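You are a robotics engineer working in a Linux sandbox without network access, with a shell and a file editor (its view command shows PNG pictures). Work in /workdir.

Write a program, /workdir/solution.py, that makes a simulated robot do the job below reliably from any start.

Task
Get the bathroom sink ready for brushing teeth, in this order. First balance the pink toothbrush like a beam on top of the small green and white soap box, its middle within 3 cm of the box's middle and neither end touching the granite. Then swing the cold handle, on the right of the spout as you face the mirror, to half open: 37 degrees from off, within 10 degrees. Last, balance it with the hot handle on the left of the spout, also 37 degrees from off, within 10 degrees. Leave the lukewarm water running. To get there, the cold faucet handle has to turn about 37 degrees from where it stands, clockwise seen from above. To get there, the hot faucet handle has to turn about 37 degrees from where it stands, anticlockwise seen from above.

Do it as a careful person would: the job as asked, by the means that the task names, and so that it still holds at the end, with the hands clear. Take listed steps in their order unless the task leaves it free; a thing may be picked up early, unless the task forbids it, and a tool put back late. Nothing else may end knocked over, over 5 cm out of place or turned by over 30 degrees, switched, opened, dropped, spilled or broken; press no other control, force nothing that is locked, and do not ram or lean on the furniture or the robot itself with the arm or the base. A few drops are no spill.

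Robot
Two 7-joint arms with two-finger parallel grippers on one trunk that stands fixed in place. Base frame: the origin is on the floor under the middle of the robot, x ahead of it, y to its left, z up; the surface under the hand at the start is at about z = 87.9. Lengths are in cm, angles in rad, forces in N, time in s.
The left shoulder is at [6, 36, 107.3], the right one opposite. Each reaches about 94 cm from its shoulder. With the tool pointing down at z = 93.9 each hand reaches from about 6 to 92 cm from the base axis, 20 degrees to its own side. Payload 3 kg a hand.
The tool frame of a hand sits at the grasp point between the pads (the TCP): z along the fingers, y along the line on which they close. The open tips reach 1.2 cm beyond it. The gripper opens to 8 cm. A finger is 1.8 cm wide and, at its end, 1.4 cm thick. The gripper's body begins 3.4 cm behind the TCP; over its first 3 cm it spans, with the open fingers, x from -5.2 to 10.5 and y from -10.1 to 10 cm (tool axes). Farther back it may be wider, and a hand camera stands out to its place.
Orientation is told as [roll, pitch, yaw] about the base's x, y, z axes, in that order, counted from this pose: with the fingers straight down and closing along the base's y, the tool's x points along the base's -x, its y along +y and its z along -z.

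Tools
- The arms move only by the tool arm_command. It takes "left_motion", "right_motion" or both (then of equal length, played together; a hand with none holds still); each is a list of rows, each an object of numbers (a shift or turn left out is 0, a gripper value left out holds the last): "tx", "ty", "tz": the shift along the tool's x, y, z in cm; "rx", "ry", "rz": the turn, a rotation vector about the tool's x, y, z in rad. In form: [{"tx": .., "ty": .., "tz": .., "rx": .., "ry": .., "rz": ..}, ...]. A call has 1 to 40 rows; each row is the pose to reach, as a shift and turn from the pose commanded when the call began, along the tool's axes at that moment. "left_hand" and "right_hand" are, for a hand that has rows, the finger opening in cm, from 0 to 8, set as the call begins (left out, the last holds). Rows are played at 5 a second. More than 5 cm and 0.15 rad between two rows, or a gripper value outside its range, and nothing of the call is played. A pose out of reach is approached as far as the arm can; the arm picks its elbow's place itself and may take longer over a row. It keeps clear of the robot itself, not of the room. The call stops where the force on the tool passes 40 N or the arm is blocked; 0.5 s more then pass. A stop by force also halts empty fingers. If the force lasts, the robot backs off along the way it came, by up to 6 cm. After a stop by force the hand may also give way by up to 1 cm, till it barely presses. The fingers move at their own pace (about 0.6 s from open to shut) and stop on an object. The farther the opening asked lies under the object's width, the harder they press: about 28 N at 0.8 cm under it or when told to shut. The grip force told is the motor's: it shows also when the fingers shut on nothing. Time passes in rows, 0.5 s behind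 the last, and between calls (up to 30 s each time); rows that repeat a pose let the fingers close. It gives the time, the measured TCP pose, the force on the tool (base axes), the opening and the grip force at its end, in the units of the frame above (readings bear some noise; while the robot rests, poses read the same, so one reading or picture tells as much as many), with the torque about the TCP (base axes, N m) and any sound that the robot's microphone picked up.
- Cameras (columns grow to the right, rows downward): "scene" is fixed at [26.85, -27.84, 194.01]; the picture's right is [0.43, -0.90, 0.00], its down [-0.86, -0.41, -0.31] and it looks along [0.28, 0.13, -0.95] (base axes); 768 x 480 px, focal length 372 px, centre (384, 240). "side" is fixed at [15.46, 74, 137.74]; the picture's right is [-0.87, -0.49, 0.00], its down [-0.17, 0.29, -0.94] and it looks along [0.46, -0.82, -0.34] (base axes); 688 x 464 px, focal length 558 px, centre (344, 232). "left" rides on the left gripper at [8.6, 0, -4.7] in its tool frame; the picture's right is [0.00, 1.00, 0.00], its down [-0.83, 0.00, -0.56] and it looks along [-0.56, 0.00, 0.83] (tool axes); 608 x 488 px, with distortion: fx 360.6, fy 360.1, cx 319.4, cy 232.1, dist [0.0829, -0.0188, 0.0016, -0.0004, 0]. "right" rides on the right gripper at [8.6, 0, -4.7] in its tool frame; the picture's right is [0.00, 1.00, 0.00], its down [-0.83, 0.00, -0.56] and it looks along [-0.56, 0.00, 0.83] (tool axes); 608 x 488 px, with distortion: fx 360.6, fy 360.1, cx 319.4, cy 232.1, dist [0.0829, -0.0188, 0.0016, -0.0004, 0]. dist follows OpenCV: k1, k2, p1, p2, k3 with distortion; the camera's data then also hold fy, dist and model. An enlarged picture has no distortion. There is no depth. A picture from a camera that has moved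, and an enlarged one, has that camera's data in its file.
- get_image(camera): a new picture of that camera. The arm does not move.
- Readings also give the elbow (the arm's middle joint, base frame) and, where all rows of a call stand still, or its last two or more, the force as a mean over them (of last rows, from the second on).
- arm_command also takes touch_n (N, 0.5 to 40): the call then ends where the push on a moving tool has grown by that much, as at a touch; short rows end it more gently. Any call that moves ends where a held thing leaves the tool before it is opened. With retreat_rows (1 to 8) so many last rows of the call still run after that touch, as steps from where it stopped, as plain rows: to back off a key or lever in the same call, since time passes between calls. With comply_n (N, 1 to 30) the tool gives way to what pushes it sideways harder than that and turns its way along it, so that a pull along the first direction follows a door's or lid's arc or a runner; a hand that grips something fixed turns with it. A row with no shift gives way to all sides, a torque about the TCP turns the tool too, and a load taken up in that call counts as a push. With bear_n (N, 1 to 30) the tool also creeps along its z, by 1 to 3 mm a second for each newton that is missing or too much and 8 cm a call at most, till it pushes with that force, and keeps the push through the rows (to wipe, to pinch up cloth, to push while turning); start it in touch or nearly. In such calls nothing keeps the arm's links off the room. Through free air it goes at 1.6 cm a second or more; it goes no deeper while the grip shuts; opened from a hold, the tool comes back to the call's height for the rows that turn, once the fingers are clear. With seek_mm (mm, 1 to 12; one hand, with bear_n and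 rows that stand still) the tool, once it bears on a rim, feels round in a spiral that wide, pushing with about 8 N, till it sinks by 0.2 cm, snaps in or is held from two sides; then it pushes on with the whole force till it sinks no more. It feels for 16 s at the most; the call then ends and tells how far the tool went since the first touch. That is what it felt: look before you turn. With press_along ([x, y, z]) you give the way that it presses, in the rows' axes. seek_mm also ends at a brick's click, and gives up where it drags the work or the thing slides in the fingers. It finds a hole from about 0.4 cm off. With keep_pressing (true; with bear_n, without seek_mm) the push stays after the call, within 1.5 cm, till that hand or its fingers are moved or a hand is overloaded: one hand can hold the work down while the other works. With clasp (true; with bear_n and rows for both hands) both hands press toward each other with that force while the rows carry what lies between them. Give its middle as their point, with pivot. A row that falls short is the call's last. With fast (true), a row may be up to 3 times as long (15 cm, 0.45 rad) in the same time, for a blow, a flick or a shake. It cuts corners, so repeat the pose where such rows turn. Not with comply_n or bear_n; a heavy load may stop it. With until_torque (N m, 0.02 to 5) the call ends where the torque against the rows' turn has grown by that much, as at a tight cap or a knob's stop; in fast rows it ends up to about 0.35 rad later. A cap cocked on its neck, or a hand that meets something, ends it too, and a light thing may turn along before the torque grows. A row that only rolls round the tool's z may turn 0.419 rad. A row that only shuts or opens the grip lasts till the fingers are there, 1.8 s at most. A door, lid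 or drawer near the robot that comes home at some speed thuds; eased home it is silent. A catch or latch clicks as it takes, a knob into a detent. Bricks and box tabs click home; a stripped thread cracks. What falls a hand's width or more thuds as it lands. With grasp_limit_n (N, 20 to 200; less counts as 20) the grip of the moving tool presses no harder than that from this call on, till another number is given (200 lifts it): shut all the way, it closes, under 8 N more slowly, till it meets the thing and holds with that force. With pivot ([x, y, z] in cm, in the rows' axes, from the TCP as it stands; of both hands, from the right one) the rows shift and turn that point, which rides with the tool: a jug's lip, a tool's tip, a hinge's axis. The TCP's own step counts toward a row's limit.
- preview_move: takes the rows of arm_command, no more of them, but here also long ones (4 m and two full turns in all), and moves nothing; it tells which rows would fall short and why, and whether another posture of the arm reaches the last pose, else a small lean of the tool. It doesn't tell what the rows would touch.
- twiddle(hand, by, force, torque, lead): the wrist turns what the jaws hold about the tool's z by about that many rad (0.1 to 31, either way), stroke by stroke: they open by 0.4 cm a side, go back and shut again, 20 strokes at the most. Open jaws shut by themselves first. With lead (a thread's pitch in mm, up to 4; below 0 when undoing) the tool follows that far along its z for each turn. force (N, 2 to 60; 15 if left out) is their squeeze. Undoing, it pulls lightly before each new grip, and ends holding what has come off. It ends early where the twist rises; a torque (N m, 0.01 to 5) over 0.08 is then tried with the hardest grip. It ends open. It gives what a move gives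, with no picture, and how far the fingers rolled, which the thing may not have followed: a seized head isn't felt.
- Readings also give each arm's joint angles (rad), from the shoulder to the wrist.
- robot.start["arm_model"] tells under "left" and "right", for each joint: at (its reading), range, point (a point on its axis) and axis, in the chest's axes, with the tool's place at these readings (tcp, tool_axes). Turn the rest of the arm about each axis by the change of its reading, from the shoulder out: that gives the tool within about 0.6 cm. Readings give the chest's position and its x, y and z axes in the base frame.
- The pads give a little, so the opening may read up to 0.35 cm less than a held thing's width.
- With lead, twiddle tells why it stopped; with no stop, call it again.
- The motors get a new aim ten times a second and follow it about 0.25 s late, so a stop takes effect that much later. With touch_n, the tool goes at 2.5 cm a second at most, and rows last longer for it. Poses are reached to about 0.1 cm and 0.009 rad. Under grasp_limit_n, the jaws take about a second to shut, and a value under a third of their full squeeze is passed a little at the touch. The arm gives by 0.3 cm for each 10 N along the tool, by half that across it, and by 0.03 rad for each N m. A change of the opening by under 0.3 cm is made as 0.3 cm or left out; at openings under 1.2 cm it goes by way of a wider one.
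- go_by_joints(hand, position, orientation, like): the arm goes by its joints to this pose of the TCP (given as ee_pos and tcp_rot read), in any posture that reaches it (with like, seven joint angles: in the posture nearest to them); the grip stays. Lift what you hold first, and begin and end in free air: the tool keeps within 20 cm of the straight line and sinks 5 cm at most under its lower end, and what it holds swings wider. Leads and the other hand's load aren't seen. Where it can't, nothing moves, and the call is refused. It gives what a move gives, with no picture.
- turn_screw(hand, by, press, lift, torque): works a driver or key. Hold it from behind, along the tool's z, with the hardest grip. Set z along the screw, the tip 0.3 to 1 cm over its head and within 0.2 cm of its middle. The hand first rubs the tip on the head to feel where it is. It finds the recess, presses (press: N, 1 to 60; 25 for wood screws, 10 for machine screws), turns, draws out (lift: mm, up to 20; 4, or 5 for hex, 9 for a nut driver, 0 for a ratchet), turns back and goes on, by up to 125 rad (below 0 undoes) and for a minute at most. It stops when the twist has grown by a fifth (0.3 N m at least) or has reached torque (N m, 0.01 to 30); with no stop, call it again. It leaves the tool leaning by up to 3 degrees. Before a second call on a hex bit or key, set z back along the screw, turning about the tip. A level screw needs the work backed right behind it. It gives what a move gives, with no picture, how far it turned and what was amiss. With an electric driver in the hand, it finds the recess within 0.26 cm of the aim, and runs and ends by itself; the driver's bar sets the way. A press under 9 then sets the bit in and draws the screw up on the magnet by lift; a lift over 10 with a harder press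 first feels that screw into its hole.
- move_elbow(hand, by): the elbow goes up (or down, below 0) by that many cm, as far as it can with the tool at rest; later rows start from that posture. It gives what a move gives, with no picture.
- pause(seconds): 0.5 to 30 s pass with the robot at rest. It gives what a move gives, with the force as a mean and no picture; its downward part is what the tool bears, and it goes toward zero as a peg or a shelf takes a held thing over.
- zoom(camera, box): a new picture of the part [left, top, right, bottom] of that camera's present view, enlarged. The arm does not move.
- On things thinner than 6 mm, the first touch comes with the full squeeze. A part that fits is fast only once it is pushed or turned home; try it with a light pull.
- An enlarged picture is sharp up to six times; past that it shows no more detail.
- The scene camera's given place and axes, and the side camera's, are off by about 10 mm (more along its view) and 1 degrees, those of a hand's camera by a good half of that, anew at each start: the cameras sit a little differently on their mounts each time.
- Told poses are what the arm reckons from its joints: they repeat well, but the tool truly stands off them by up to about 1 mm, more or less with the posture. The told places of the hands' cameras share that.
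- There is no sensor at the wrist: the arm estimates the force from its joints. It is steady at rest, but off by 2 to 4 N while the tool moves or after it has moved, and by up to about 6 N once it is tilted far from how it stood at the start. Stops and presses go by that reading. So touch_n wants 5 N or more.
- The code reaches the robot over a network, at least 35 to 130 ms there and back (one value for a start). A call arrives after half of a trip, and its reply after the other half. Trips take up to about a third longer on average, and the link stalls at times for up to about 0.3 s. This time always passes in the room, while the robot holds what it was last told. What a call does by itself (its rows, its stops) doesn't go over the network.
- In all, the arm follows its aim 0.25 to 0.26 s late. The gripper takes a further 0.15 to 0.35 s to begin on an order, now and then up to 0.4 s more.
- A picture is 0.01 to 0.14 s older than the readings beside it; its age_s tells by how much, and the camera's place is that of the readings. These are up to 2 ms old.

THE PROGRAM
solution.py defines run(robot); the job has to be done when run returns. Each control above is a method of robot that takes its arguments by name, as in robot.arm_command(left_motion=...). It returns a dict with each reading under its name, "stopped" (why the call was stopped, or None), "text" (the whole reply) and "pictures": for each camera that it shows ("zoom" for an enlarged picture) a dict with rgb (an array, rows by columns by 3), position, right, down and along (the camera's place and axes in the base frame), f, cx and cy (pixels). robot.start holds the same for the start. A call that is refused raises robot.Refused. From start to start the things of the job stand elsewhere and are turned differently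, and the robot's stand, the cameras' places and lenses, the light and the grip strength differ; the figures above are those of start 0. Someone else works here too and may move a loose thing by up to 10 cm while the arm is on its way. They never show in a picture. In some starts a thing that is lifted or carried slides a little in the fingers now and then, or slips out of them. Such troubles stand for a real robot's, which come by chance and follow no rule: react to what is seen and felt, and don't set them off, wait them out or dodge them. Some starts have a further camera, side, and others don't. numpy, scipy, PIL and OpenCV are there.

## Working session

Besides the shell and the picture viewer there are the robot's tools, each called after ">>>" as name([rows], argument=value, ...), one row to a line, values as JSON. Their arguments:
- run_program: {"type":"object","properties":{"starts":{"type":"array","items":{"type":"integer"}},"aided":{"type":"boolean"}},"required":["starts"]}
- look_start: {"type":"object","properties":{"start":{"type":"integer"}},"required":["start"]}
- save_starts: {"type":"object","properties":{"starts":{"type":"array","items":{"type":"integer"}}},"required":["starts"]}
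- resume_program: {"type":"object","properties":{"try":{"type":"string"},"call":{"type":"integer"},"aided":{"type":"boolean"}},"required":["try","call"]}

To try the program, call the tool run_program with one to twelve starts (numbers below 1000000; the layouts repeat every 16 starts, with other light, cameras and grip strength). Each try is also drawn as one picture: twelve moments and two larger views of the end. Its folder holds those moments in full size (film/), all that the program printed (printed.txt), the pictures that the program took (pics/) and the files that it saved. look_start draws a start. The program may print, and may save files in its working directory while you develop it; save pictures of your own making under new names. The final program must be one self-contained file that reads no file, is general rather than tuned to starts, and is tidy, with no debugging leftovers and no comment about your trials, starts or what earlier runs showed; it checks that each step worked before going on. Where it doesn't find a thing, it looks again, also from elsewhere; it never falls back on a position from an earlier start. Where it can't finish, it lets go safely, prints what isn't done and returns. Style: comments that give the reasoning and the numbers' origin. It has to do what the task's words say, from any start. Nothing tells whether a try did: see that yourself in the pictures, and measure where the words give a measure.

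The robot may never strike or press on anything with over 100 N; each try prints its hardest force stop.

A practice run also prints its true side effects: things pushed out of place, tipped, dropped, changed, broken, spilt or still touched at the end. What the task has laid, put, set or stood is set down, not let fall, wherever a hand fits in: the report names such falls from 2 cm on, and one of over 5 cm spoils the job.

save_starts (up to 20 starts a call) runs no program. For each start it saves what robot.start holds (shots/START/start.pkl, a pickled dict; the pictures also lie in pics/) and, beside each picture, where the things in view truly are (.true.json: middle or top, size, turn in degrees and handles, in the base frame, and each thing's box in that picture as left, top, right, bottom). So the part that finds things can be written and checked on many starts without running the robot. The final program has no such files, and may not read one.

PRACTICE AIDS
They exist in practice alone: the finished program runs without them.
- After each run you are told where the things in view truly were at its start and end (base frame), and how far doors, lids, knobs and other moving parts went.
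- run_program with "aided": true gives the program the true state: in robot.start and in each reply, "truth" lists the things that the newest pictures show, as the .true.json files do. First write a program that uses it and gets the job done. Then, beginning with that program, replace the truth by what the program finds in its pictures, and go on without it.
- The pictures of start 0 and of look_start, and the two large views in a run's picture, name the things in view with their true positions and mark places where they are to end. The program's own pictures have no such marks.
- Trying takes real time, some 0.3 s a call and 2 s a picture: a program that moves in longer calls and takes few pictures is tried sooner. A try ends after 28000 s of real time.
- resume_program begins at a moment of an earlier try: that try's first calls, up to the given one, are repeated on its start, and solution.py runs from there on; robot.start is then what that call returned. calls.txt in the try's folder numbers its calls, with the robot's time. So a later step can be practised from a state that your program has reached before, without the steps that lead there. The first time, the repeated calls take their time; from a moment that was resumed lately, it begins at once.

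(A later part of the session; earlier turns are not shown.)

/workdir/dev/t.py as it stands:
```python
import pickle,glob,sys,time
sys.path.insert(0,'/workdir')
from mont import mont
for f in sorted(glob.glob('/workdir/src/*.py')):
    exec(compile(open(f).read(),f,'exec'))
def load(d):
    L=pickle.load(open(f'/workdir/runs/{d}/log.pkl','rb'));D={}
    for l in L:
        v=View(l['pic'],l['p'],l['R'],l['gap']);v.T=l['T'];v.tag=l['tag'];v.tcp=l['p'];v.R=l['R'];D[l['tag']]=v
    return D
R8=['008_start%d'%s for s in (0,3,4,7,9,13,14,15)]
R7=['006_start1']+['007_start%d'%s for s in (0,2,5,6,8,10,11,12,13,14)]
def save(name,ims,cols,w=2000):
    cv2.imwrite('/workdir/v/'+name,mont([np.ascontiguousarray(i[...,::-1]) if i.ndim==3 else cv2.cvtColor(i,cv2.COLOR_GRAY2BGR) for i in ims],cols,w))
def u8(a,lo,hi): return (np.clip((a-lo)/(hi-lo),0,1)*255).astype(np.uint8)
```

```bash
cd /workdir; cat src/70_plan.py src/80_brush.py; cat dev/appendix.py
```

```text
CARRY_LIFT = BOX_HEIGHT + 1.3       # just clears the box, so a slipping brush cannot fall far
# The brush's middle lies 2.35 cm above the box's, which leaves this of the task's 3 cm sideways.
OFF_CENTRE = 1.85
OPEN_GAP = 2.8                      # 8 mm free on either side of the handle


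def box_skin(boxes):
    """Points on the boxes' faces, at most 2.5 cm apart."""
    points = []
    for box in boxes:
        grid = np.array(list(itertools.product(
            *[np.linspace(low, high, int((high - low) / 2.5) + 2) for low, high in box])))
        points.append(grid[((grid == np.min(box, 1)) | (grid == np.max(box, 1))).any(1)])
    return np.concatenate(points)


def brush_axes(brush):
    left = unit(np.cross(UP, brush.axis))
    return np.c_[brush.axis, left, np.cross(brush.axis, left)]


def lifted(brush, z):
    """The brush held level with its centre line at height z."""
    return Brush(np.r_[brush.middle[:2], z], unit(brush.axis * [1, 1, 0]))


def risk(margin):
    """The cost of a margin: it falls by e for each 0.5 cm, about the error to expect."""
    return np.exp(-np.asarray(margin) / 0.5)


class Grip:
    """A way to hold the handle: `along` cm from the brush's middle towards the butt,
    the hand pitched by `pitch`, with its camera over the head (yaw 0) or the butt (180)."""

    def __init__(self, along, pitch, yaw):
        self.axes = attitude(pitch=pitch, yaw=yaw)
        lowest_corner = 1.2 * np.cos(np.radians(pitch)) + 0.9 * abs(np.sin(np.radians(pitch)))
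        # The fingertips stay 2 mm above what the handle lies on.
        self.tcp = np.array([along, 0, lowest_corner + 0.2 - HANDLE_THICK / 2])
        self.viewpoint = min(filter(self.sees_handle, [np.r_[x, 0, 6.5] for x in np.arange(-5, 11, 0.5)]),
                             key=lambda tcp: abs(tcp[0] - along))
        self.hand = self.tcp + box_skin(hand_boxes(OPEN_GAP)) @ self.axes.T
        self.skin = np.r_[self.hand, BRUSH_SKIN]
        # Other things being equal, the surest grip is upright, on the handle, near the weight.
        self.cost = 0.01 * abs(along - WEIGHT_AT) + 0.001 * abs(pitch) + 0.4 * (along < HANDLE_FROM)

    def sees_handle(self, tcp):
        """The picture spans 1 to 69 degrees from the fingers' direction; 5 are kept spare."""
        ends = np.outer([HANDLE_FROM, BRUSH_HALF], [1, 0, 0])
        x, _, z = ((ends - tcp) @ self.axes - CAMERA_ON_HAND).T
        return (abs(np.degrees(np.arctan2(-x, z)) - 35) < 29).all()

    def pose(self, brush, tcp=None):
        axes = brush_axes(brush)
        return brush.middle + axes @ (self.tcp if tcp is None else tcp), axes @ self.axes


BRUSH_SKIN = box_skin([((-BRUSH_HALF, BRUSH_HALF), (-0.65, 0.65), (-0.45, 1.05))])
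# The first place is on the neck. Pitched back beyond -12, the camera would meet the bristles.
GRIPS = [Grip(*grip) for grip in itertools.product((-4.3, -0.8, 0.6, 2, 4.5, 7.3), (-12, 0, 10, 22, 34), (0, 180))]
Plan = namedtuple('Plan', 'cost grip goal on_box')


class Planner:
    """Chooses the grip and the brush's place so that hand and brush keep clear of everything."""

    def __init__(self, arm, room, obstacles, box):
        self.arm, self.room, self.obstacles, self.box = arm, room, obstacles, box
        self.lying_z = room.counter + HANDLE_THICK / 2
        self.carry_z = self.lying_z + CARRY_LIFT

    def workable(self, grip, brush):
        """The elbow has room to fold, and the wrist turns by less than its 100 degrees."""
        tcp, axes = grip.pose(brush)
        return abs(heading(axes[:, 1]) - 90) < 90 and not self.arm.cramped(tcp, axes)

    def pick_risk(self, grip, brush):
        if not self.workable(grip, brush):
            return np.inf
        hands = np.array([grip.hand, grip.hand + grip.viewpoint - grip.tcp])
        beside = None if brush.middle[2] > self.box.top[2] else self.box
        clearance = self.obstacles.clearance(brush.middle + hands @ brush_axes(brush).T, beside)
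        return grip.cost + risk(clearance.min())

    def carry_risk(self, grip, start, goal):
        ends = [(np.r_[b.middle[:2], self.carry_z], brush_axes(lifted(b, 0))) for b in (start, goal)]
        skins = np.array([middle + grip.skin @ axes.T for middle, axes in between(*ends, 16)[:-1]])
        return risk(self.obstacles.clearance(skins).min())

    def goals_on_box(self, grip, start):
        """The dozen best places for the brush on the box, each with its risk.

        Close to the backsplash the brush has to lie at a slant, and beside the
        cup the hand has to turn away; elsewhere it keeps its direction.
        """
        box, steps = self.box, np.arange(-4, 5) * 0.38
        shifts = np.array([(x, y, 0) for x in steps for y in steps if np.hypot(x, y) < OFF_CENTRE - 0.25])
        middles = box.top + shifts + HANDLE_THICK / 2 * UP
        options = []
        for yaw in heading(start.axis) + np.arange(-180, 180, 6):
            axes = turn(yaw=yaw)
            if not self.workable(grip, Brush(box.top, axes[:, 0])):
                continue
            weights = middles + WEIGHT_AT * axes[:, 0]
            cost = (risk(self.obstacles.clearance(middles[:, None] + grip.skin @ axes.T))
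                    + risk(-beyond_box(weights, box)[:, :2].max(1))             # it must not tip
                    # The middle by length and the one by weight both stay near the box's.
                    + 0.3 * risk(OFF_CENTRE - np.linalg.norm(shifts, axis=1))
                    + 0.5 * risk(3 - np.linalg.norm((weights - box.top)[:, :2], axis=1))
                    + 0.1 * abs(yaw - heading(start.axis)) / 90)
            options.append((cost.min(), Brush(middles[cost.argmin()], axes[:, 0])))
        return sorted(options, key=lambda option: option[0])[:12]

    def resting_places(self, brush):
        """Bare granite near the way to the box, where the brush may be laid down."""
        way = self.box.top - brush.middle
        for share, aside in itertools.product(np.arange(0, 0.8, 0.1), (0, -4, 4, -8, 8)):
            middle = brush.middle + share * way + aside * self.room.axes[:, 1]
            place = lifted(Brush(middle, brush.axis), self.lying_z)
            if self.obstacles.clearance(place.middle + BRUSH_SKIN @ brush_axes(place).T, self.box) > 2.5:
                yield place

    def plan(self, brush, grips):
        """The plan of least risk that the arm can reach, or None.

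        Near the robot or the towel stand only an awkward grip may get at the brush.
        If that will not do at the box, the brush is first laid down, to be taken anew.
        """
        picks = {grip: self.pick_risk(grip, brush) for grip in grips}
        goals = {grip: self.goals_on_box(grip, brush) for grip in grips}
        grips = sorted((grip for grip in grips if picks[grip] < 1.2), key=picks.get)
        plans = [Plan(picks[grip] + cost + self.carry_risk(grip, brush, goal), grip, goal, True)
                 for grip in grips for cost, goal in goals[grip]]

        finishers = sorted((grip for grip in goals if goals[grip]), key=lambda grip: goals[grip][0][0])
        for place in self.resting_places(brush):
            # The elbow must have room even if the brush ends 1 cm nearer than meant.
            nearer = place._replace(middle=place.middle - self.room.axes[:, 0])
            finish = min((self.pick_risk(grip, nearer) + goals[grip][0][0] for grip in finishers[:8]),
                         default=np.inf)
            for grip in grips[:3]:
                cost = picks[grip] + self.carry_risk(grip, brush, place) + self.pick_risk(grip, place)
                plans.append(Plan(cost + finish + 0.2, grip, place, False))     # 0.2: handling it twice

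        plans = sorted((plan for plan in plans if plan.cost < 2.5), key=lambda plan: plan.cost)
        for plan in plans[:60]:
            grip, goal = plan.grip, plan.goal
            if self.arm.can_reach([grip.pose(brush, grip.viewpoint), grip.pose(brush),
                                   grip.pose(lifted(goal, self.carry_z)), grip.pose(goal)]):
                return plan
        return None


ATTEMPTS = 8                # the brush may be moved, slip out or need a second grip


class BrushJob:
    """Step one, by the right hand: look, take the brush, lay it on the box, look again."""

    def __init__(self, arm):
        self.arm, self.room = arm, None
        self.grips = list(GRIPS)
        self.doubted = None     # the box, as last expected in vain from close by

    def run(self):
        arm, problem = self.arm, 'the counter and its backsplash were not found'
        for attempt in range(ATTEMPTS + 1):     # the last one only looks
            views = self.survey(arm.start_y + (0, 4, -4, 0, 8, -8)[attempt % 6])
            if self.room is None:
                continue
            brush = find_brush(views, self.room)
            box = find_box(views, self.room, (self.room.origin[0] - 30, arm.start_y - 20), 40)
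            if brush is None or box is None:
                problem = f'the {"soap box" if box is None else "toothbrush"} was not found'
                continue
            # Late on, 3 cm sideways will do rather than handling the brush once more.
            if self.balanced(brush, box, OFF_CENTRE if attempt < ATTEMPTS / 2 else 2.7):
                return
            problem = 'the toothbrush does not lie well on the box'
            if attempt == ATTEMPTS:
                break
            # Straight down over the brush the camera looks through the room that the hand needs.
            x = np.clip(brush.middle[0] + 8, 42, self.room.origin[0] - 16)
            views += arm.stereo_look(x, brush.middle[1], 20, 0)
            planner = Planner(arm, self.room, Obstacles(views, self.room, brush, box), box)
            plan = planner.plan(brush, self.grips)
            if plan is None:
                problem = 'no clear way was found for the hand'
                continue
            self.transfer(planner, brush, plan)
            arm.rise_to(TRAVEL_Z)
        raise Unfinished(problem)

    def survey(self, from_y):
        """Stereo pairs of the counter right of `from_y`, differently turned so that
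        they also calibrate the camera."""
        arm, views = self.arm, []
        for x, y, pitch, yaw in ((36, -4, 15, -15), (46, -12, -15, -25), (38, -24, 10, 25), (42, -28, 30, -10)):
            views += arm.stereo_look(x, from_y + y, pitch, yaw)
        room = self.room or arm.calibrate(views)
        if room:                # and one near the wall, now that its place is known
            views += arm.stereo_look(room.origin[0] - 24, from_y - 18, 8, 0)
            self.room = self.room or arm.calibrate(views)
        return views

    def balanced(self, brush, box, off_centre):
        """Level on the box's top, near its middle, and both ends free of the backsplash."""
        ends = brush.middle + np.outer([-BRUSH_HALF, BRUSH_HALF], brush.axis)
        corner = HANDLE_WIDTH / 2 * abs(brush.axis @ self.room.axes[:, 1])
        return (abs(ends[:, 2] - box.top[2] - HANDLE_THICK / 2).max() < 0.8
                and np.linalg.norm((brush.middle - box.top)[:2]) < off_centre
                and self.room.before_wall(ends).min() > corner + 0.2)

    def holding(self):
        return 0.4 < self.arm.gap < 1.7         # the neck is 0.7 cm wide, the handle 1.25

    def transfer(self, planner, brush, plan):
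        """One go at moving the brush. It ends with the fingers open, whatever happens."""
        arm, grip = self.arm, plan.grip
        brush = self.pick(grip, brush)
        if brush is None:
            return
        high = max(arm.tcp[2] - grip.pose(brush)[0][2], 0)  # if the counter stopped the fingers early
        place = lifted(brush, planner.lying_z)
        over_start, over_goal = lifted(brush, planner.carry_z), lifted(plan.goal, planner.carry_z)
        try:
            if (self.carry(grip, over_start, step=1.2) and self.carry(grip, over_goal)
                    and (not plan.on_box or self.box_in_place(planner.box, over_goal))):
                place = plan.goal
            elif self.holding():    # back to where it came from
                self.carry(grip, over_start)
        finally:
            if self.holding():      # short rows and a touch stop: it is set down, not dropped
                z = grip.pose(place)[0][2] + high + 0.05
                arm.go(np.r_[arm.tcp[:2], z], step=0.35, touch_n=TOUCH)
            arm.set_gap(OPEN_GAP)

    def pick(self, grip, brush):
        """Take the brush; returns it as taken, or None if it was not where expected."""
        arm = self.arm
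        tcp, axes = grip.pose(brush, grip.viewpoint)
        if not (arm.go(np.r_[tcp[:2], TRAVEL_Z], axes, gap=OPEN_GAP) and arm.go(tcp, axes, touch_n=TOUCH + 3)):
            self.grips.remove(grip)     # something is in this grip's way after all
            return None
        for _ in range(3):      # until a close look agrees: someone may have moved it meanwhile
            view = arm.look()
            ends = handle_ends(view, self.room, brush.middle[2])
            if ends is None:
                return None
            expected, brush = brush, fit_handle([(view, ends)], brush, 100)[0]
            moved = (np.linalg.norm(brush.middle - expected.middle)
                     + BRUSH_HALF * np.linalg.norm(brush.axis - expected.axis))
            if moved < 0.6:
                break
            if moved > 2 or not arm.go(*grip.pose(brush, grip.viewpoint)):  # the plan no longer holds
                return None

        tcp, axes = grip.pose(brush)
        if not arm.go(tcp + 1.6 * UP, axes, step=1.5, touch_n=TOUCH + 3):
            return None
        if not arm.go(tcp, axes, step=0.35, touch_n=TOUCH):
            if abs(arm.tcp - tcp).max() > 0.6:          # on something, rather than on the counter
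                return None
            arm.go(arm.tcp + 0.15 * UP)
        view = arm.look()
        along = max(grip.tcp[0], HANDLE_FROM + 1.1) + np.linspace(-0.8, 0.8, 9)
        if view.sample(self.room.tints(view)[0], brush.middle + along[None, :, None] * brush.axis).mean() < 0.5:
            return None         # no pink between the pads
        arm.set_gap(0)
        if self.holding():
            return brush
        arm.set_gap(OPEN_GAP)
        return None

    def carry(self, grip, place, step=2.0):
        """Bring the held brush to this place; False if hindered or if it slipped out."""
        return self.arm.go(*grip.pose(place), step=step) and self.holding()

    def box_in_place(self, box, held):
        """Whether the box is still under the brush; someone may have moved it meanwhile."""
        if self.doubted and np.linalg.norm(box.top - self.doubted.top) < 0.7:
            return True         # a full survey has since found it where it was
        if box_match(self.arm.look(), self.room, box, held) > 0.7:      # about 1.5 cm off
            return True
        self.doubted = box
        return False




# ---- development logging only ----
import pickle
np.set_printoptions(precision=2, suppress=True, linewidth=200)
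_LOG = []
_POSES = []
_look = Arm.look
def _logged_look(self):
    picture = self.robot.get_image(camera=self.side)['pictures'][self.side]
    view = View(picture, self.tcp, self.axes, self.gap)
    view.correct(self.mount)
    _LOG.append(dict(tag='%s%d' % (self.side[0], len(_LOG)), pic=picture, p=self.tcp, R=self.axes, gap=self.gap, T=None, mount=self.mount))
    return view
Arm.look = _logged_look
def _f(x):
    if isinstance(x, Brush): return 'Brush%s h%.1f p%.1f' % (x.middle, heading(x.axis), np.degrees(np.arcsin(x.axis[2])))
    if isinstance(x, Box): return 'Box%s %d' % (x.top, x.yaw)
    if isinstance(x, Grip): return 'Grip%.1f z%s cam%+d' % (x.tcp[0], x.axes[:, 2], np.sign(x.axes[0, 0]))
    if isinstance(x, Tap): return 'Tap%s %.1f' % (x.origin, heading(x.axes[:, 0]))
    if isinstance(x, Room): return 'Room%s %.1f' % (x.origin, heading(x.axes[:, 0]))
    if isinstance(x, tuple): return ' '.join(map(_f, x))
    if isinstance(x, (float, np.floating)): return '%.2f' % x
    return str(x)
def _wrap(owner, name):
    old = owner[name] if isinstance(owner, dict) else getattr(owner, name)
    def new(*a, **k):
        r = old(*a, **k)
        print('[%d]' % len(_LOG), name, _f(r))
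        return r
    if isinstance(owner, dict): owner[name] = new
    else: setattr(owner, name, new)
for _n in ('find_brush', 'find_box', 'box_match'): _wrap(globals(), _n)
_wrap(Planner, 'plan'); _wrap(BrushJob, 'pick')
_play = Arm.play
_read = Arm.read
def _logged_read(self, reply):
    self.last = reply.get('stopped'); _read(self, reply)
    _POSES.append((self.side, self.tcp, self.axes, np.array(reply[self.side + '_elbow']), np.array(reply[self.side + '_joint angles']), np.array(reply[self.side + '_ft_force'])))
Arm.read = _logged_read
def _logged_play(self, poses, gap=None, **o):
    ok = _play(self, poses, gap, **o)
    if not ok: print('  hindered', self.side, self.tcp, 'for', poses[-1][0], o, self.last)
    return ok
Arm.play = _logged_play
_run = run
def run(robot):
    try:
        _run(robot)
    finally:
        pickle.dump(_LOG, open('log.pkl', 'wb')); pickle.dump(_POSES, open('poses.pkl', 'wb'))
        print('elbow out', [max(abs(p[3][1]) for p in _POSES if p[0] == s) for s in ('right', 'left')])
```

```bash
cd /workdir; cat src/20_view.py src/30_room.py src/45_obst.py src/50_tap.py
```

```text
class View:
    """A hand-camera picture with the camera's pose."""

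    def __init__(self, picture, tcp, axes, gap):
        self.rgb = picture['rgb']
        self.gray = cv2.cvtColor(self.rgb, cv2.COLOR_RGB2GRAY)
        self.lens = np.array([[picture['f'], 0, picture['cx']],
                              [0, picture.get('fy', picture['f']), picture['cy']], [0, 0, 1.0]])
        self.distortion = np.array(picture.get('dist', np.zeros(5)), float)
        left, _, right = np.linalg.svd(np.array([picture[k] for k in ('right', 'down', 'along')]).T)
        self.told = np.array(picture['position'], float), left @ right
        self.fingers = [tcp + np.array(list(itertools.product(*box))) @ axes.T
                        for box in hand_boxes(gap)[:6]]
        self.correct(np.zeros(6))

    def correct(self, mount):
        """Apply the mount's error: a shift and a rotation vector in the camera's axes."""
        place, axes = self.told
        self.place = place + axes @ mount[:3]
        self.axes = axes @ Rotation.from_rotvec(mount[3:]).as_matrix()

    def bearings(self, pixels):
        """Directions of these pixels in the camera's own axes."""
        flat = cv2.undistortPoints(np.float64(pixels).reshape(-1, 1, 2), self.lens, self.distortion)
        return np.c_[flat.reshape(-1, 2), np.ones(len(flat))]

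    def rays(self, pixels):
        return self.bearings(pixels) @ self.axes.T

    def on_level(self, pixels, z):
        """Where the pixels' rays meet the level plane at height z."""
        rays = self.rays(pixels)
        return self.place + rays * ((z - self.place[2]) / rays[:, 2:])

    def project(self, points):
        local = (points - self.place) @ self.axes
        depth = np.maximum(local[..., 2], 1e-3)
        x, y = local[..., 0] / depth, local[..., 1] / depth
        r2 = np.minimum(x * x + y * y, 2.5)     # the lens polynomial folds back far outside
        k1, k2, p1, p2, k3 = self.distortion
        gain = 1 + r2 * (k1 + r2 * (k2 + r2 * k3))
        u = x * gain + 2 * p1 * x * y + p2 * (r2 + 2 * x * x)
        v = y * gain + 2 * p2 * x * y + p1 * (r2 + 2 * y * y)
        return np.stack([u, v], -1) * np.diag(self.lens)[:2] + self.lens[:2, 2]

    def sample(self, image, points):
        """Values of an image of this view at a 2-D array of points; 0 outside it."""
        pixels = np.clip(self.project(points), -1e3, 1e4).astype(np.float32)
        return cv2.remap(image, pixels, None, cv2.INTER_LINEAR)

    def unhidden(self):
        """1 where the picture shows the room, 0 where the fingers are in the way."""
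        mask = np.ones(self.gray.shape, np.float32)
        for corners in self.fingers:
            cv2.fillConvexPoly(mask, cv2.convexHull(self.project(corners).astype(np.int32)), 0)
        return cv2.erode(mask, np.ones((15, 15)))


def matched_bearings(views):
    """For each pair of views, the bearings of the granite specks that both show."""
    sift = cv2.SIFT_create(nfeatures=2000, contrastThreshold=0.02)
    features = [sift.detectAndCompute(v.gray, v.unhidden().astype(np.uint8)) for v in views]
    pairs = []
    for (a, (keys_a, desc_a)), (b, (keys_b, desc_b)) in itertools.combinations(zip(views, features), 2):
        if min(len(keys_a), len(keys_b)) < 20:
            continue
        good = [m for m, n in cv2.BFMatcher().knnMatch(desc_a, desc_b, 2)
                if m.distance < 0.7 * n.distance]
        if len(good) >= 20:
            pairs.append((a, b, a.bearings([keys_a[m.queryIdx].pt for m in good]),
                          b.bearings([keys_b[m.trainIdx].pt for m in good])))
    return pairs


def calibrate(views):
    """Find the camera's mount error; returns it and the matched specks as 3-D points.

    The arm's poses repeat well, so the right mount is the one that makes the
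    rays of matched specks meet. It takes views turned about two axes.
    """
    pairs = matched_bearings(views)
    if len(pairs) < 3:
        return np.zeros(6), np.empty((0, 3))
    told_error = np.array([0.6] * 3 + [0.01] * 3)       # data sheet: 6 mm, 0.6 degrees

    def misses(mount):
        for view in views:
            view.correct(mount)
        out = []
        for a, b, bearing_a, bearing_b in pairs:
            ray_b = bearing_b @ b.axes.T
            normal_a = np.cross(b.place - a.place, bearing_a @ a.axes.T)
            normal_b = np.cross(b.place - a.place, ray_b)
            out.append(a.lens[0, 0] * (normal_a * ray_b).sum(1)
                       / np.sqrt((normal_a ** 2 + normal_b ** 2).sum(1)))
        return np.concatenate(out)

    mount = np.zeros(6)
    for scale in (8, 4, 2, 1, 0.5, 0.5):                # pixels; false matches fade out
        weight = 1 / (1 + (misses(mount) / scale) ** 2) / scale
        mount = least_squares(lambda m: np.r_[weight * misses(m), m / told_error],
                              mount, x_scale=told_error).x
    misses(mount)

    points = []
    for a, b, bearing_a, bearing_b in pairs:
        ray_a, ray_b, base = bearing_a @ a.axes.T, bearing_b @ b.axes.T, b.place - a.place
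        normal = np.cross(ray_a, ray_b)
        size = np.maximum((normal ** 2).sum(1), 1e-9)
        on_a = a.place + ray_a * ((np.cross(base, ray_b) * normal).sum(1) / size)[:, None]
        on_b = b.place + ray_b * ((np.cross(base, ray_a) * normal).sum(1) / size)[:, None]
        points.append(on_a[(np.linalg.norm(on_a - on_b, axis=1) < 0.1) & (size > 0.01)])
    return mount, np.concatenate(points)


def stereo_points(a, b):
    """Dense 3-D points from two views taken side by side."""
    if (b.place - a.place) @ a.axes[:, 0] < 0:
        a, b = b, a
    base, focal, shifts = np.linalg.norm(b.place - a.place), 270.0, 144
    right = (b.place - a.place) / base
    down = unit(np.cross(a.axes[:, 2], right))
    # The matcher leaves its leftmost columns empty, so the frame is widened by them.
    cols, rows = np.meshgrid(np.arange(-240.0 - shifts, 220), np.arange(-180.0, 190))
    rays = (cols[..., None] * right + rows[..., None] * down) / focal + np.cross(right, down)
    images = [v.sample(v.rgb, v.place + rays) for v in (a, b)]
    seen = [v.sample(v.unhidden(), v.place + rays) > 0.99 for v in (a, b)]
    matcher = cv2.StereoSGBM_create(0, shifts, 5, P1=400, P2=3200, disp12MaxDiff=1,
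                                    uniquenessRatio=12, speckleWindowSize=120, speckleRange=1)
    shift = matcher.compute(*images) / 16
    row, col = np.nonzero((shift > 8) & seen[0])
    keep = seen[1][row, np.maximum(col - shift[row, col].astype(int), 0)]
    row, col = row[keep], col[keep]
    return a.place + rays[row, col] * (focal * base / shift[row, col])[:, None]


class Room:
    """The counter's height and the backsplash's face."""

    def __init__(self, counter, wall_x, yaw):
        self.counter = counter
        self.origin = np.array([wall_x, 0, counter])
        self.axes = turn(yaw=yaw)                   # towards the wall, to the left, up

    def before_wall(self, points):
        """How far the points lie in front of the backsplash."""
        return (self.origin - points) @ self.axes[:, 0]

    def tints(self, view):
        """Pink and green maps of a view, and the mask of where they are valid.

        Colour ratios ignore shade, and the grey granite that fills the picture
        gives the white balance. Rays that pass over the backsplash are masked,
        because the mirror shows a second brush and box.
        """
        valid = view.unhidden()
        rows, cols = np.indices(valid.shape)
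        rays = view.rays(np.c_[cols.ravel(), rows.ravel()]).reshape(*valid.shape, 3)
        drop = view.place[2] - self.counter - (SPLASH_HEIGHT - 2)
        valid *= (rays @ self.axes[:, 0]) * max(drop, 0.1) < -rays[..., 2] * self.before_wall(view.place)
        logs = np.log(cv2.GaussianBlur(view.rgb.astype(np.float32), (0, 0), 0.8) + 12)
        ratios = logs[..., ::2] - logs[..., 1:2]
        granite = (valid > 0) & (view.gray > 0.8 * np.median(view.gray))
        red, blue = np.moveaxis(ratios - np.median(ratios[granite], 0), -1, 0)
        # Against green, the handle reads red +0.23, blue +0.08 and the box's band
        # -0.33, -0.26. Orange and red cloth has less blue than pink, lilac more.
        pink = red - 3 * np.maximum(0.2 * red - blue, 0) - 2 * np.maximum(blue - 0.7 * red, 0)
        green = np.minimum(-red / 0.25, -blue / 0.18)
        return np.clip(pink / 0.2, 0, 1) * valid, np.clip(green, 0, 1) * valid, valid


def find_room(points):
    """The level that holds the most specks, and the upright plane that does; or None."""
    if len(points) < 200:
        return None
    heights = points[:, 2]
    counts, edges = np.histogram(heights, np.arange(50, 120, 0.4))
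    counter = np.median(heights[abs(heights - edges[counts.argmax()] - 0.2) < 0.5])
    raised = points[abs(heights - counter - SPLASH_HEIGHT / 2) < 4, :2]

    def on_one_line(yaw):
        depth = raised @ turn(yaw=yaw)[:2, 0]
        near = abs(depth[:, None] - depth) < 0.25
        return raised[near[near.sum(1).argmax()]]

    face = max(map(on_one_line, np.arange(-30, 30.1, 0.5)), key=len) if len(raised) else []
    if len(face) < 30:
        return None
    slope, wall_x = np.polyfit(face[:, 1], face[:, 0], 1)
    return Room(counter, wall_x, -np.degrees(np.arctan(slope)))


def beyond_box(points, box):
    """How far points lie outside the box along its length, width and above its top."""
    local = (points - box.top) @ turn(yaw=box.yaw)
    return np.concatenate([abs(local[..., :2]) - [BOX_LENGTH / 2, BOX_WIDTH / 2], local[..., 2:]], -1)


class Obstacles:
    """Distances to whatever else stands on the counter, from stereo pairs, in 1 cm cells."""

    def __init__(self, views, room, brush, box):
        self.room = room
        clouds = list(map(stereo_points, views[::2], views[1::2]))
        points = np.concatenate(clouds)
        points = points[(points[:, 2] > room.counter + 1.5) & (room.before_wall(points) > 1.5)]
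        for view, cloud in zip(views[::2], clouds):
            points = points[~self.seen_through(points, view, cloud)]
        along = np.clip((points - brush.middle) @ brush.axis, -BRUSH_HALF, BRUSH_HALF)
        off_brush = np.linalg.norm(points - brush.middle - along[:, None] * brush.axis, axis=1)
        points = points[(off_brush > 2) & (beyond_box(points, box).max(1) > 2)]

        self.corner, size = np.array([0, -120, room.counter]), np.array([110, 160, 36])
        counts, _ = np.histogramdd(points - self.corner, size, [(0, n) for n in size])
        # Glare makes a few false points here and there; things make patches of 20 cells and more.
        labels, _ = ndimage.label(counts >= 5, np.ones((3, 3, 3)))
        filled = (labels > 0) & (np.bincount(labels.ravel()) >= 20)[labels]
        tops = (filled * np.arange(1, size[2] + 1)).max(2)
        # A tall thing counts all the way up, as its top may be too near for the cameras.
        # Low things, like the cloth, come out too high and do no harm when grazed.
        tall, low = tops > 8, np.arange(size[2]) < np.minimum(tops - 1, 4)[..., None]
        tall[0, 0] = low[0, 0, 0] = True        # so that a bare counter has distances, too
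        self.distance = np.minimum(ndimage.distance_transform_edt(~tall)[..., None] - 0.5,
                                   ndimage.distance_transform_edt(~low) + 0.7)

    @staticmethod
    def seen_through(points, view, cloud):
        """Which points are false matches, since this view saw something behind them."""
        def cells(spots):
            return tuple(np.clip(view.project(spots) // 4 + 1, 0, 199).astype(int).T)

        nearest = np.full((200, 200), np.inf)
        np.minimum.at(nearest, cells(cloud), np.linalg.norm(cloud - view.place, axis=1))
        behind = nearest[cells(points)] - np.linalg.norm(points - view.place, axis=1)
        return np.isfinite(behind) & (behind > 3)

    def clearance(self, points, box=None):
        """Least distance of each set of points (last but one axis) from things, wall and box."""
        cells = np.moveaxis(points - self.corner - 0.5, -1, 0)
        things = ndimage.map_coordinates(self.distance, cells, order=1, mode='nearest')
        front, above = self.room.before_wall(points), points[..., 2] - self.room.counter - SPLASH_HEIGHT
        splash = np.where(above > 0, np.hypot(np.maximum(front, 0), above), front)
        least = np.minimum(things, np.minimum(splash, front + MIRROR_BACK))
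        if box is not None:
            least = np.minimum(least, beyond_box(points, box).max(-1))
        return least.min(-1)


# The tap, measured in stereo pictures. Its frame has the origin on the counter midway
# between the levers' pivots, x towards the wall and y to the left. Tubes are rows of
# centre line and radius; the lever is the hot one, from its pivot and turned off.
COLD, HOT = -1, 1           # the side of the spout, and the sense of opening seen from above
PIVOT_ASIDE, TAP_BEFORE_WALL = 5.2, 5.15
LEVER = np.array([(-0.05, 1.2, 8.85, 0.6), (-0.1, 2.0, 9.3, 0.6), (-0.25, 3.5, 9.65, 0.55),
                  (-0.35, 4.8, 9.7, 0.55), (-0.45, 6.0, 9.7, 0.55), (-0.55, 6.9, 9.7, 0.55)])
SPOUT = np.array([(-3.0, 0, 9.0, 1.8), (-7.0, 0, 8.7, 1.4), (-9.5, 0, 8.4, 1.3), (-11.5, 0, 7.3, 1.3)])


class Grain:
    """A view's edge directions. A polished tube shades only across its length,
    while the granite's specks point every way; this holds in any light."""

    def __init__(self, view):
        self.view = view
        gray = cv2.GaussianBlur(np.log(view.gray.astype(np.float32) + 20), (0, 0), 0.8)
        dx, dy = cv2.Sobel(gray, -1, 1, 0), cv2.Sobel(gray, -1, 0, 1)
        xx, yy, xy = (cv2.GaussianBlur(p, (0, 0), 1.0) for p in (dx * dx, dy * dy, dx * dy))
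        strength = (xx + yy + 0.005) / np.maximum(view.unhidden(), 1e-6)
        self.doubled = np.dstack([(xx - yy) / strength, 2 * xy / strength])     # cos, sin of 2 angles

    def fit(self, line, radii):
        """How well the picture shows this tube: near 1 for a clean one, 0 for granite."""
        place = np.linspace(0, len(line) - 1, 24)
        *line, radii = (np.interp(place, np.arange(len(radii)), c) for c in (*line.T, radii))
        line = np.stack(line, -1)
        aside = np.cross(np.gradient(line, axis=0), line - self.view.place)
        aside /= np.linalg.norm(aside, axis=1, keepdims=True)
        along = np.gradient(self.view.project(line), axis=0)
        angle = 2 * np.arctan2(along[:, 0], -along[:, 1])
        # Seven strips cover the tube up to its outline; two more beside it count against it.
        strips = np.array([-1.05, -0.7, -0.35, 0, 0.35, 0.7, 1.05, -1.7, 1.7])
        weights = np.array([1 / 7] * 7 + [-0.15] * 2)
        seen = self.view.sample(self.doubled, line + strips[:, None, None] * (radii[:, None] * aside))
        return weights @ (seen[..., 0] * np.cos(angle) + seen[..., 1] * np.sin(angle)).mean(1)


class Tap:
    """Where the tap stands, and where its parts are from that."""

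    def __init__(self, origin, axes):
        self.origin, self.axes = origin, axes

    def on_lever(self, side, angle, points):
        """Base-frame places of points given as for the hot lever when off."""
        turned = (points * np.array([1, side, 1])) @ turn(yaw=side * angle).T
        return self.origin + (turned + [0, side * PIVOT_ASIDE, 0]) @ self.axes.T

    def lever_fit(self, grains, side, angle):
        return np.mean([g.fit(self.on_lever(side, angle, LEVER[:, :3]), LEVER[:, 3]) for g in grains])

    def fit(self, grains):
        """How well the views show the spout and both levers turned off."""
        spout = np.mean([g.fit(self.origin + SPOUT[:, :3] @ self.axes.T, SPOUT[:, 3]) for g in grains])
        return (spout + self.lever_fit(grains, COLD, 0) + self.lever_fit(grains, HOT, 0)) / 3

    def lever_angle(self, grains, side):
        """The lever's angle from off, or None if no angle fits. It stops at 0 and 75."""
        angles = np.arange(-8, 84, 0.5)
        fits = ndimage.gaussian_filter1d([self.lever_fit(grains, side, a) for a in angles], 2)
        return angles[fits.argmax()] if fits.max() > 0.38 else None


def find_tap(views, room, places):
    """Slide the model along the backsplash through these places; None if it fits nowhere."""
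    grains = [Grain(view) for view in views]
    taps = [Tap(room.origin + room.axes @ [-TAP_BEFORE_WALL, y, 0], room.axes) for y in places]
    fits = ndimage.gaussian_filter1d([tap.fit(grains) for tap in taps], 1)
    return taps[fits.argmax()] if fits.max() > 0.38 else None     # the tap 0.5 and up, clutter 0.3
```

```bash
cd /workdir; cat src/40_find.py; cat dev/u.py; ls runs runs/013*; ls dev
```

```text
Brush = namedtuple('Brush', 'middle axis')      # on the handle's centre line; axis: head to butt
Box = namedtuple('Box', 'top yaw')              # middle of the top face; yaw of the long side


def handle_ends(view, room, z):
    """Both ends of the pink handle, as seen on the level z, or None."""
    pink, _, valid = room.tints(view)
    inner = cv2.erode(valid, np.ones((5, 5)), borderValue=0) > 0
    labels, _ = ndimage.label(pink > 0.5)
    found = []
    for number, region in enumerate(ndimage.find_objects(labels), 1):
        blob = labels[region] == number
        if blob.sum() < 150 or not inner[region][blob].all():       # a speck, or cut off
            continue
        rows, cols = np.nonzero(blob)
        spots = view.on_level(np.c_[cols + region[1].start, rows + region[0].start], z)
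        area = ((spots - view.place) @ view.axes[:, 2]) ** 3        # counter area per pixel
        centre = np.average(spots, 0, area)
        spread, axes = np.linalg.eigh(np.cov(spots[:, :2].T, aweights=area))
        width, length = np.sqrt(12 * np.abs(spread))                # those of an even bar
        if 0.85 < length / HANDLE_LENGTH < 1.3 and 0.6 < width / HANDLE_WIDTH < 2:
            # The blob is fatter over dark ground, so its extremes tell more than its centre.
            axis = np.r_[axes[:, 1], 0]
            ends = centre + np.outer(np.percentile((spots - centre) @ axis, [0.5, 99.5]), axis)
            found.append((abs(length - HANDLE_LENGTH), ends))
    return min(found, key=lambda f: f[0])[1] if found else None


def fit_handle(sightings, guess, trust):
    """The brush whose handle best covers the (view, ends) sightings, and the misfit.

    `trust` holds the height and slope to those of the guess, which one view cannot tell.
    """
    def brush(values):
        return Brush(values[:3], turn(pitch=-values[4], yaw=values[3])[:, 0])

    def misses(values):
        middle, axis = brush(values)
        tips = middle + np.outer([HANDLE_FROM, BRUSH_HALF], axis)
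        corners = tips + np.array([-0.5, 0.5])[:, None, None] * HANDLE_THICK * UP
        out = []
        for view, ends in sightings:
            rays, along = corners - view.place, unit(ends[1] - ends[0])
            off = view.place + rays * (ends[0, 2] - view.place[2]) / rays[..., 2:] - ends.mean(0)
            lengthwise = (off @ along).max() + (off @ along).min()      # vaguer, so it weighs less
            out += [*(off.mean(0) @ np.cross(UP, along)), 0.15 * lengthwise]
        return np.r_[out, trust * (values[2] - start[2]), trust * (values[4] - start[4]) / 10]

    start = np.r_[guess.middle, heading(guess.axis), np.degrees(np.arcsin(guess.axis[2]))]
    fit = least_squares(misses, start, loss='soft_l1', f_scale=0.1)
    return brush(fit.x), np.median(abs(fit.fun[:-2]))


def heading(direction):
    return np.degrees(np.arctan2(direction[1], direction[0]))


def find_brush(views, room):
    """The brush in space, from views that see its whole handle from places well apart."""
    z = room.counter + HANDLE_THICK / 2
    sightings = [(view, ends) for view in views if (ends := handle_ends(view, room, z)) is not None]
    if not sightings:
        return None
    ends = min((e for _, e in sightings),
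               key=lambda e: sum(np.linalg.norm(e.mean(0) - o.mean(0)) for _, o in sightings))
    axis = unit(ends[1] - ends[0])
    if np.ptp([view.place @ np.cross(UP, axis) for view, _ in sightings]) < 5:
        return None
    (middle, axis), misfit = fit_handle(sightings, Brush(ends.mean(0) - HANDLE_AT * axis, axis), 0.01)
    if misfit > 0.2 or not -0.5 < middle[2] - room.counter < 7:
        return None

    def bristles(brush):
        """Pinkness of the last 2.5 cm, where the head would be."""
        along, across = np.meshgrid(np.linspace(0.2, 2.5, 8) - BRUSH_HALF, np.linspace(-0.8, 0.8, 7))
        head = (brush.middle + along[..., None] * brush.axis + 0.6 * UP
                + across[..., None] * np.cross(UP, brush.axis))
        return sum(view.sample(room.tints(view)[0], head).mean() for view, _ in sightings)

    brush = max(Brush(middle, axis), Brush(middle + 2 * HANDLE_AT * axis, -axis), key=bristles)
    for support in (0, BOX_HEIGHT):     # lying flat, its support tells the height more exactly
        flat = z + support
        if abs(brush.middle[2] - flat) < 0.6 and abs(axis[2]) < 0.06:
            level = Brush(np.r_[brush.middle[:2], flat], unit(brush.axis * [1, 1, 0]))
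            return fit_handle(sightings, level, 100)[0]
    return brush


def find_box(views, room, near, radius):
    """The soap box within `radius` of a point, by the print on its top, or None.

    The views are laid over each other at the height of the top face, where only
    that face falls together, and matched with its pattern at every turn.
    """
    cell = 0.2
    steps = np.arange(-radius - 7, radius + 7, cell)
    grid = np.stack(np.broadcast_arrays(near[0] + steps[:, None], near[1] + steps,
                                        room.counter + BOX_HEIGHT), -1)
    total, count = 0, 0
    for view in views:
        pink, green, valid = room.tints(view)
        free = valid * (cv2.dilate(pink, np.ones((5, 5))) < 0.5)    # the brush may lie across it
        total, count = total + view.sample(green * free, grid), count + view.sample(free, grid)
    seen = np.float32(count > 0.5)
    green = np.float32(total / np.maximum(count, 0.5)) * seen

    def patch(yaw, along, across):
        x, y = np.meshgrid(*[np.arange(-35, 36) * cell] * 2, indexing='ij')
        u, v = np.moveaxis(np.stack([x, y], -1) @ turn(yaw=yaw)[:2, :2], -1, 0)
        inside = np.minimum(np.minimum(u - along[0], along[1] - u), np.minimum(v - across[0], across[1] - v))
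        return np.float32(np.clip(inside / cell + 0.5, 0, 1))

    def mean_green(mask, unseen):
        """Mean over the mask at every place; what is not seen counts as `unseen`."""
        return cv2.filter2D(green + unseen * (1 - seen), -1, mask / mask.sum())

    best = 0.7, None            # the box scores about 1, other green things under 0.6
    for yaw in range(0, 360, 6):
        band = patch(yaw, (-4.5, BAND_EDGE), (-3, 3))
        lettering = patch(yaw, (-1.5, 4.0), (0.1, 1.5))
        white = patch(yaw, (BAND_EDGE, 4.5), (-3, 3)) - lettering
        around = patch(yaw, (-5.5, 5.5), (-4, 4)) - patch(yaw, (-4.5, 4.5), (-3, 3))
        score = (mean_green(band, 0.4) + 0.7 * np.minimum(mean_green(lettering, 0.1), 0.4)
                 - 1.5 * mean_green(white, 0.05) - 0.5 * mean_green(around, 0.05))
        score[room.before_wall(grid) < BOX_WIDTH / 2 - 0.5] = 0
        if score.max() > best[0]:
            best = score.max(), Box(grid.reshape(-1, 3)[score.argmax()], yaw)
    return best[1]


def box_match(view, room, box, held):
    """How well the green in a close view agrees with this box: 1 fully, 0 not at all.

    From beside the held brush the camera sees mainly the box's sides, so the
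    whole box is drawn: green ends, and a band at the left of each printed face.
    """
    _, green, valid = room.tints(view)
    rows, cols = np.indices(green.shape)[:, ::4, ::4]
    pixels = np.c_[cols.ravel(), rows.ravel()]
    axes = turn(yaw=box.yaw)
    start, rays = (view.place - box.top + BOX_HEIGHT / 2 * UP) @ axes, view.rays(pixels) @ axes

    def cast(margin):
        """Which rays hit the box grown by `margin`, on which axis's face, and where."""
        half = (np.array([BOX_LENGTH, BOX_WIDTH, BOX_HEIGHT]) / 2 + margin) * np.sign(rays)
        enter, leave = (-half - start) / rays, (half - start) / rays
        return enter.max(1) < leave.min(1), enter.argmax(1), start + enter.max(1)[:, None] * rays

    hit, face, spot = cast(0)
    rightward = np.where((face == 1) & (spot[:, 1] > 0), -spot[:, 0], spot[:, 0])
    upward = np.where(face == 1, spot[:, 2], spot[:, 1])
    lettering = (rightward < 4) & (upward > 0.1) & (upward < np.where(face == 1, 1.1, 1.5))
    drawn = hit * np.where((face == 0) | (rightward < BAND_EDGE), 1, 0.35 * lettering)

    beside_brush = (view.on_level(pixels, held.middle[2] + 0.5) - held.middle) @ np.cross(UP, held.axis)
    counts = cast(1.5)[0] * (abs(beside_brush) > 0.8) * valid[rows, cols].ravel()
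    drawn, seen = (cv2.GaussianBlur((counts * image.ravel()).reshape(rows.shape), (0, 0), 2)
                   for image in (drawn, green[rows, cols]))
    return 2 * (drawn * seen).sum() / max((drawn ** 2).sum() + (seen ** 2).sum(), 1)


exec(open('/workdir/dev/t.py').read())
import json,os
def load_pics(d,side='right'):
    """views of an unaided run; tool pose from the nominal mount"""
    out={}
    C=np.array([[0,1,0],[-0.83,0,-0.56],[-0.56,0,0.83]]).T; l,_,r=np.linalg.svd(C);C=l@r
    for f in sorted(glob.glob(f'/workdir/runs/{d}/pics/*_{side}.json')):
        p=json.load(open(f));p['rgb']=cv2.imread(f[:-4]+'png')[...,::-1].copy()
        A=np.array([p[k] for k in('right','down','along')]).T
        R=A@C.T;tcp=np.array(p['position'])-R@[8.6,0,-4.7]
        v=View(p,tcp,R,8 if tcp[2]>110 else 1.22);v.tcp=tcp;v.R=R
        out[int(os.path.basename(f)[:3])]=v
    return out
def loadm(d):
    L=pickle.load(open(f'/workdir/runs/{d}/log.pkl','rb'));out=[]
    mounts={l['tag'][0]:l['mount'] for l in L}
    for l in L:
        v=View(l['pic'],l['p'],l['R'],l['gap']);v.tag=l['tag'];v.tcp=l['p'];v.R=l['R'];v.correct(mounts[v.tag[0]]);out.append(v)
    return out
def room_of(V):
    m,pts=calibrate(V[:10]);return find_room(pts)
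class FakeArm:
    shoulder=np.array([6,-36,107.3]);wrist_back=None
    def __init__(self):
        st=pickle.load(open(sorted(glob.glob('/workdir/shots/*/start.pkl'))[0],'rb'))
        class R: start=st
        self.a=Arm(R,'right');self.cramped=self.a.cramped
    def can_reach(self,p): return True
def obst_image(ob,brush,box,z=5):
    d=ob.distance[:,:,z]
    im=cv2.cvtColor(u8(d,0,10),cv2.COLOR_GRAY2RGB);im[d<=0]=(255,0,0);im[(d>0)&(d<0.8)&(ob.distance[:,:,30]>0.8)]=(0,0,255)
    im=cv2.resize(im,None,fx=6,fy=6,interpolation=cv2.INTER_NEAREST)
    P=lambda p:(int((p[1]+120)*6),int(p[0]*6))
    cv2.line(im,P(brush.middle-9*brush.axis),P(brush.middle+9*brush.axis),(255,0,255),3);cv2.circle(im,P(box.top),18,(0,200,0),2)
    return im[100:520,150:750][::-1,::-1]
runs:
002_start0
003_start0
004_start0
005_start0
006_start1
007_start0
007_start10
007_start11
007_start12
007_start13
007_start14
007_start2
007_start5
007_start6
007_start8
008_start0
008_start13
008_start14
008_start15
008_start3
008_start4
008_start7
008_start9
009_start0
009_start8
010_start0
010_start1
010_start2
010_start3
010_start4
010_start5
010_start6
010_start7
011_start10
011_start11
011_start12
011_start13
011_start14
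011_start15
011_start3
011_start9
012_start28
012_start29
012_start30
012_start44
012_start46
013_start46

runs/013_start46:
calls.txt
film
film.png
log.pkl
pics
poses.pkl
printed.txt
solution.py
appendix.py
base.py
ex1.py
ex2.py
ex3.py
ex4.py
opt.py
opt2.py
opt3.py
opt4.py
opt5.py
t.py
t1.py
t10.py
t11.py
t12.py
t13.py
t14.py
t15.py
t16.py
t17.py
t18.py
t2.py
t3.py
t4.py
t5.py
t6.py
t7.py
u.py
```

```bash
cd /workdir; python3 - <<'E'
import pickle,numpy as np
np.set_printoptions(precision=2,suppress=True,linewidth=200)
P=pickle.load(open('runs/013_start46/poses.pkl','rb'))
for i,p in enumerate(P):
    if p[0]=='left': print(i,p[1].round(1),p[3].round(1),p[4])
E
cat runs/012_start46/printed.txt | tail -8; tail -12 runs/012_start46/calls.txt; ls runs/012_start46
```

```text
1 [ 40.8   5.  110.5] [  4.7  35.3 139.9] [ 0.56 -0.27  0.16  2.28  0.05  1.14  0.69]
4 [ 40.7   5.  114.5] [  4.1  35.7 139.9] [ 0.55 -0.3   0.16  2.2   0.05  1.24  0.69]
5 [ 40.7   4.9 125. ] [  4.2  35.6 139.9] [ 0.54 -0.29  0.16  1.93  0.04  1.51  0.69]
56 [ 36.   8. 125.] [  3.6  36.4 139.9] [ 0.54 -0.33  0.1   1.93  0.19  1.75  0.64]
57 [ 36.    2.  124.9] [  6.5  34.  139.9] [ 0.56 -0.21  0.17  1.81  0.21  1.72  0.74]
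58 [ 47.3  11.7 125. ] [  2.4  37.7 139.7] [ 0.51 -0.38  0.03  2.06 -0.01  1.25  0.1 ]
59 [ 44.7   6.2 125. ] [  2.7  36.9 139.8] [ 0.54 -0.35  0.11  2.04 -0.01  1.24  0.21]
60 [ 40.7  -2.3 125. ] [  8.5  32.  139.6] [ 0.5  -0.12  0.28  1.74  0.1   1.54  1.22]
61 [ 43.2  -7.8 125. ] [ 13.4  28.6 138.2] [0.53 0.07 0.33 1.52 0.04 1.57 1.29]
62 [ 51.    2.  125.1] [ 16.   29.7 137.8] [0.39 0.12 0.24 1.44 0.06 1.7  0.64]
63 [ 51.   -4.1 125. ] [ 19.   26.9 135.8] [0.46 0.26 0.28 1.26 0.03 1.73 0.74]
64 [ 58.9  -3.4 115.7] [ 21.3  26.5 134.5] [ 0.45  0.33  0.24  1.41 -0.08  1.41  0.69]
65 [ 58.7   8.6 115.8] [ 16.3  31.2 137.9] [ 0.31  0.1   0.18  1.72 -0.02  1.32  0.49]
66 [ 50.9  -2.2 111.8] [  7.4  31.7 139.6] [ 0.23 -0.15  0.49  2.4   0.15  0.14  2.07]
67 [ 61.3  -6.1 100.3] [ 10.4  12.4 129.4] [-1.45 -0.68  2.06  1.95  1.53  0.39  1.06]
68 [65.1 -7.6 95.9] [ 13.8   9.6 124.9] [-1.61 -0.84  2.15  1.79  1.63  0.43  1.03]
69 [61.5 -7.2 96. ] [ 11.7  10.7 127.1] [-1.52 -0.76  2.16  1.9   1.66  0.36  0.98]
70 [61.9 -7.4 96.3] [ 11.9  10.7 127.1] [-1.53 -0.76  2.15  1.89  1.64  0.38  1.  ]
71 [ 58.   -5.9 100.7] [  8.5  13.9 131.2] [-1.35 -0.61  2.03  2.05  1.53  0.32  1.05]
72 [ 47.7  -1.9 112.2] [ -4.   22.  135.1] [-0.48 -0.59  1.22  2.38  1.14  0.44  1.43]
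73 [ 58.8  -3.4 115.7] [ 15.8  17.5 132.4] [-1.7  -0.54  2.05  1.4   0.48  1.49  0.37]
74 [ 58.8   8.7 115.8] [ 13.4  24.9 137.1] [-1.53 -0.27  1.88  1.72  0.27  1.35  0.3 ]
75 [ 61.3  13.  118.8] [ 14.   40.4 138.7] [-1.46  0.27  2.    2.   -0.56  0.93  0.77]
76 [ 67.2  13.  104. ] [ 15.7  22.4 135.4] [-1.75 -0.37  2.08  2.05  0.29  0.52  0.21]
77 [69.3 13.  98.4] [ 18.9  20.  132.7] [-1.94 -0.49  2.27  2.01  0.43  0.43  0.11]
78 [66.  12.9 98.2] [ 16.8  20.7 134.1] [-1.82 -0.43  2.19  2.12  0.39  0.39  0.16]
79 [66.5 13.3 98.4] [ 17.   20.8 134.1] [-1.83 -0.43  2.2   2.11  0.39  0.4   0.14]
80 [ 64.2  13.4 104. ] [ 13.7  24.3 136.8] [-1.57 -0.28  1.94  2.16  0.18  0.47  0.3 ]
81 [ 58.4  13.3 118.8] [  4.1  25.5 138.2] [-0.68 -0.39  1.01  2.11  0.24  0.84  0.25]
82 [ 58.7  -3.3 115.7] [ 26.7  32.1 132.3] [-0.17  0.55  1.11  1.4  -0.49  1.5   0.91]
83 [ 58.8   8.7 115.8] [ 20.1  37.2 136.7] [-0.69  0.31  1.32  1.71 -0.31  1.36  0.69]
84 [ 58.8   8.7 119.8] [ 19.9  36.7 136.8] [-0.66  0.3   1.31  1.6  -0.3   1.46  0.68]
85 [ 58.8   8.8 125. ] [ 20.8  36.3 136.4] [-0.59  0.34  1.3   1.44 -0.33  1.61  0.69]
86 [ 35.9   4.8 125.1] [ -6.6  23.6 134.7] [-0.43 -0.72  0.83  1.99  0.52  1.67  0.33]
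[10] find_brush Brush[ 48.97 -64.32  88.44] h-0.1 p0.0
[10] find_box Box[ 63.53 -57.54  91.19] 30
[12] plan 0.16 Grip0.6 z[ 0.  0. -1.] cam-1 Brush[ 62.77 -57.92  91.64] h29.9 p0.0 True
[14] pick Brush[ 48.9  -64.32  88.44] h-0.1 p0.0
[15] box_match 0.99
[25] find_brush Brush[ 62.92 -57.88  91.64] h29.8 p0.0
[25] find_box Box[ 63.53 -57.54  91.19] 30
  hindered left [ 46.58   6.64 125.  ] for [ 36.     4.96 125.  ] {} stopped in row 6 (left hand): the arm was blocked (forearm on something outside); the commanded pose is now the measured one
98 147.1 s arm_command
99 150.1 s arm_command
100 151.2 s arm_command
101 153.0 s arm_command
102 154.7 s arm_command
103 156.6 s arm_command
104 156.7 s get_image
105 158.2 s arm_command
106 158.3 s get_image
107 160.0 s arm_command
108 161.1 s arm_command
109 162.7 s arm_command
calls.txt
film
film.png
log.pkl
pics
printed.txt
solution.py
```

```bash
cd /workdir; python3 - <<'E'
import pickle,numpy as np,glob
np.set_printoptions(precision=3,suppress=True,linewidth=200)
st=pickle.load(open(sorted(glob.glob('/workdir/shots/*/start.pkl'))[0],'rb'))
for k,v in st['arm_model']['left'].items(): print(k,v)
E
ls shots
```

```text
at [0.10123, -0.2337, 0.08308, 1.97903, 0.01972, 1.39539, 0.17802]
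range [[-2.86234, 2.86234], [-1.72788, 1.72788], [-2.86234, 2.86234], [0.10472, 3.03687], [-2.86234, 2.86234], [-0.57596, 3.12414], [-3.64774, 2.07694]]
point [[6.0, 36.0, 0.0], [6.0, 36.0, 0.0], [-1.28, 36.74, 30.74], [6.61, 35.25, 32.64], [45.21, 28.12, 34.07], [45.21, 28.12, 34.07], [53.87, 26.55, 23.37]]
axis [[0.0, 0.0, -1.0], [0.1011, 0.9949, 0.0], [0.2303, -0.0234, -0.9728], [0.181, 0.9833, 0.0192], [-0.969, 0.175, 0.1745], [0.1777, 0.9841, -0.0003], [-0.0001, 0.0003, 1.0]]
slides [False, False, False, False, False, False, False]
tcp [53.87, 26.55, 13.37]
tool_axes [[-1.0, 0.0006, -0.0001], [0.0006, 1.0, -0.0003], [0.0001, -0.0003, -1.0]]
0
1
10
11
12
13
14
15
2
3
4
5
6
7
8
9
```

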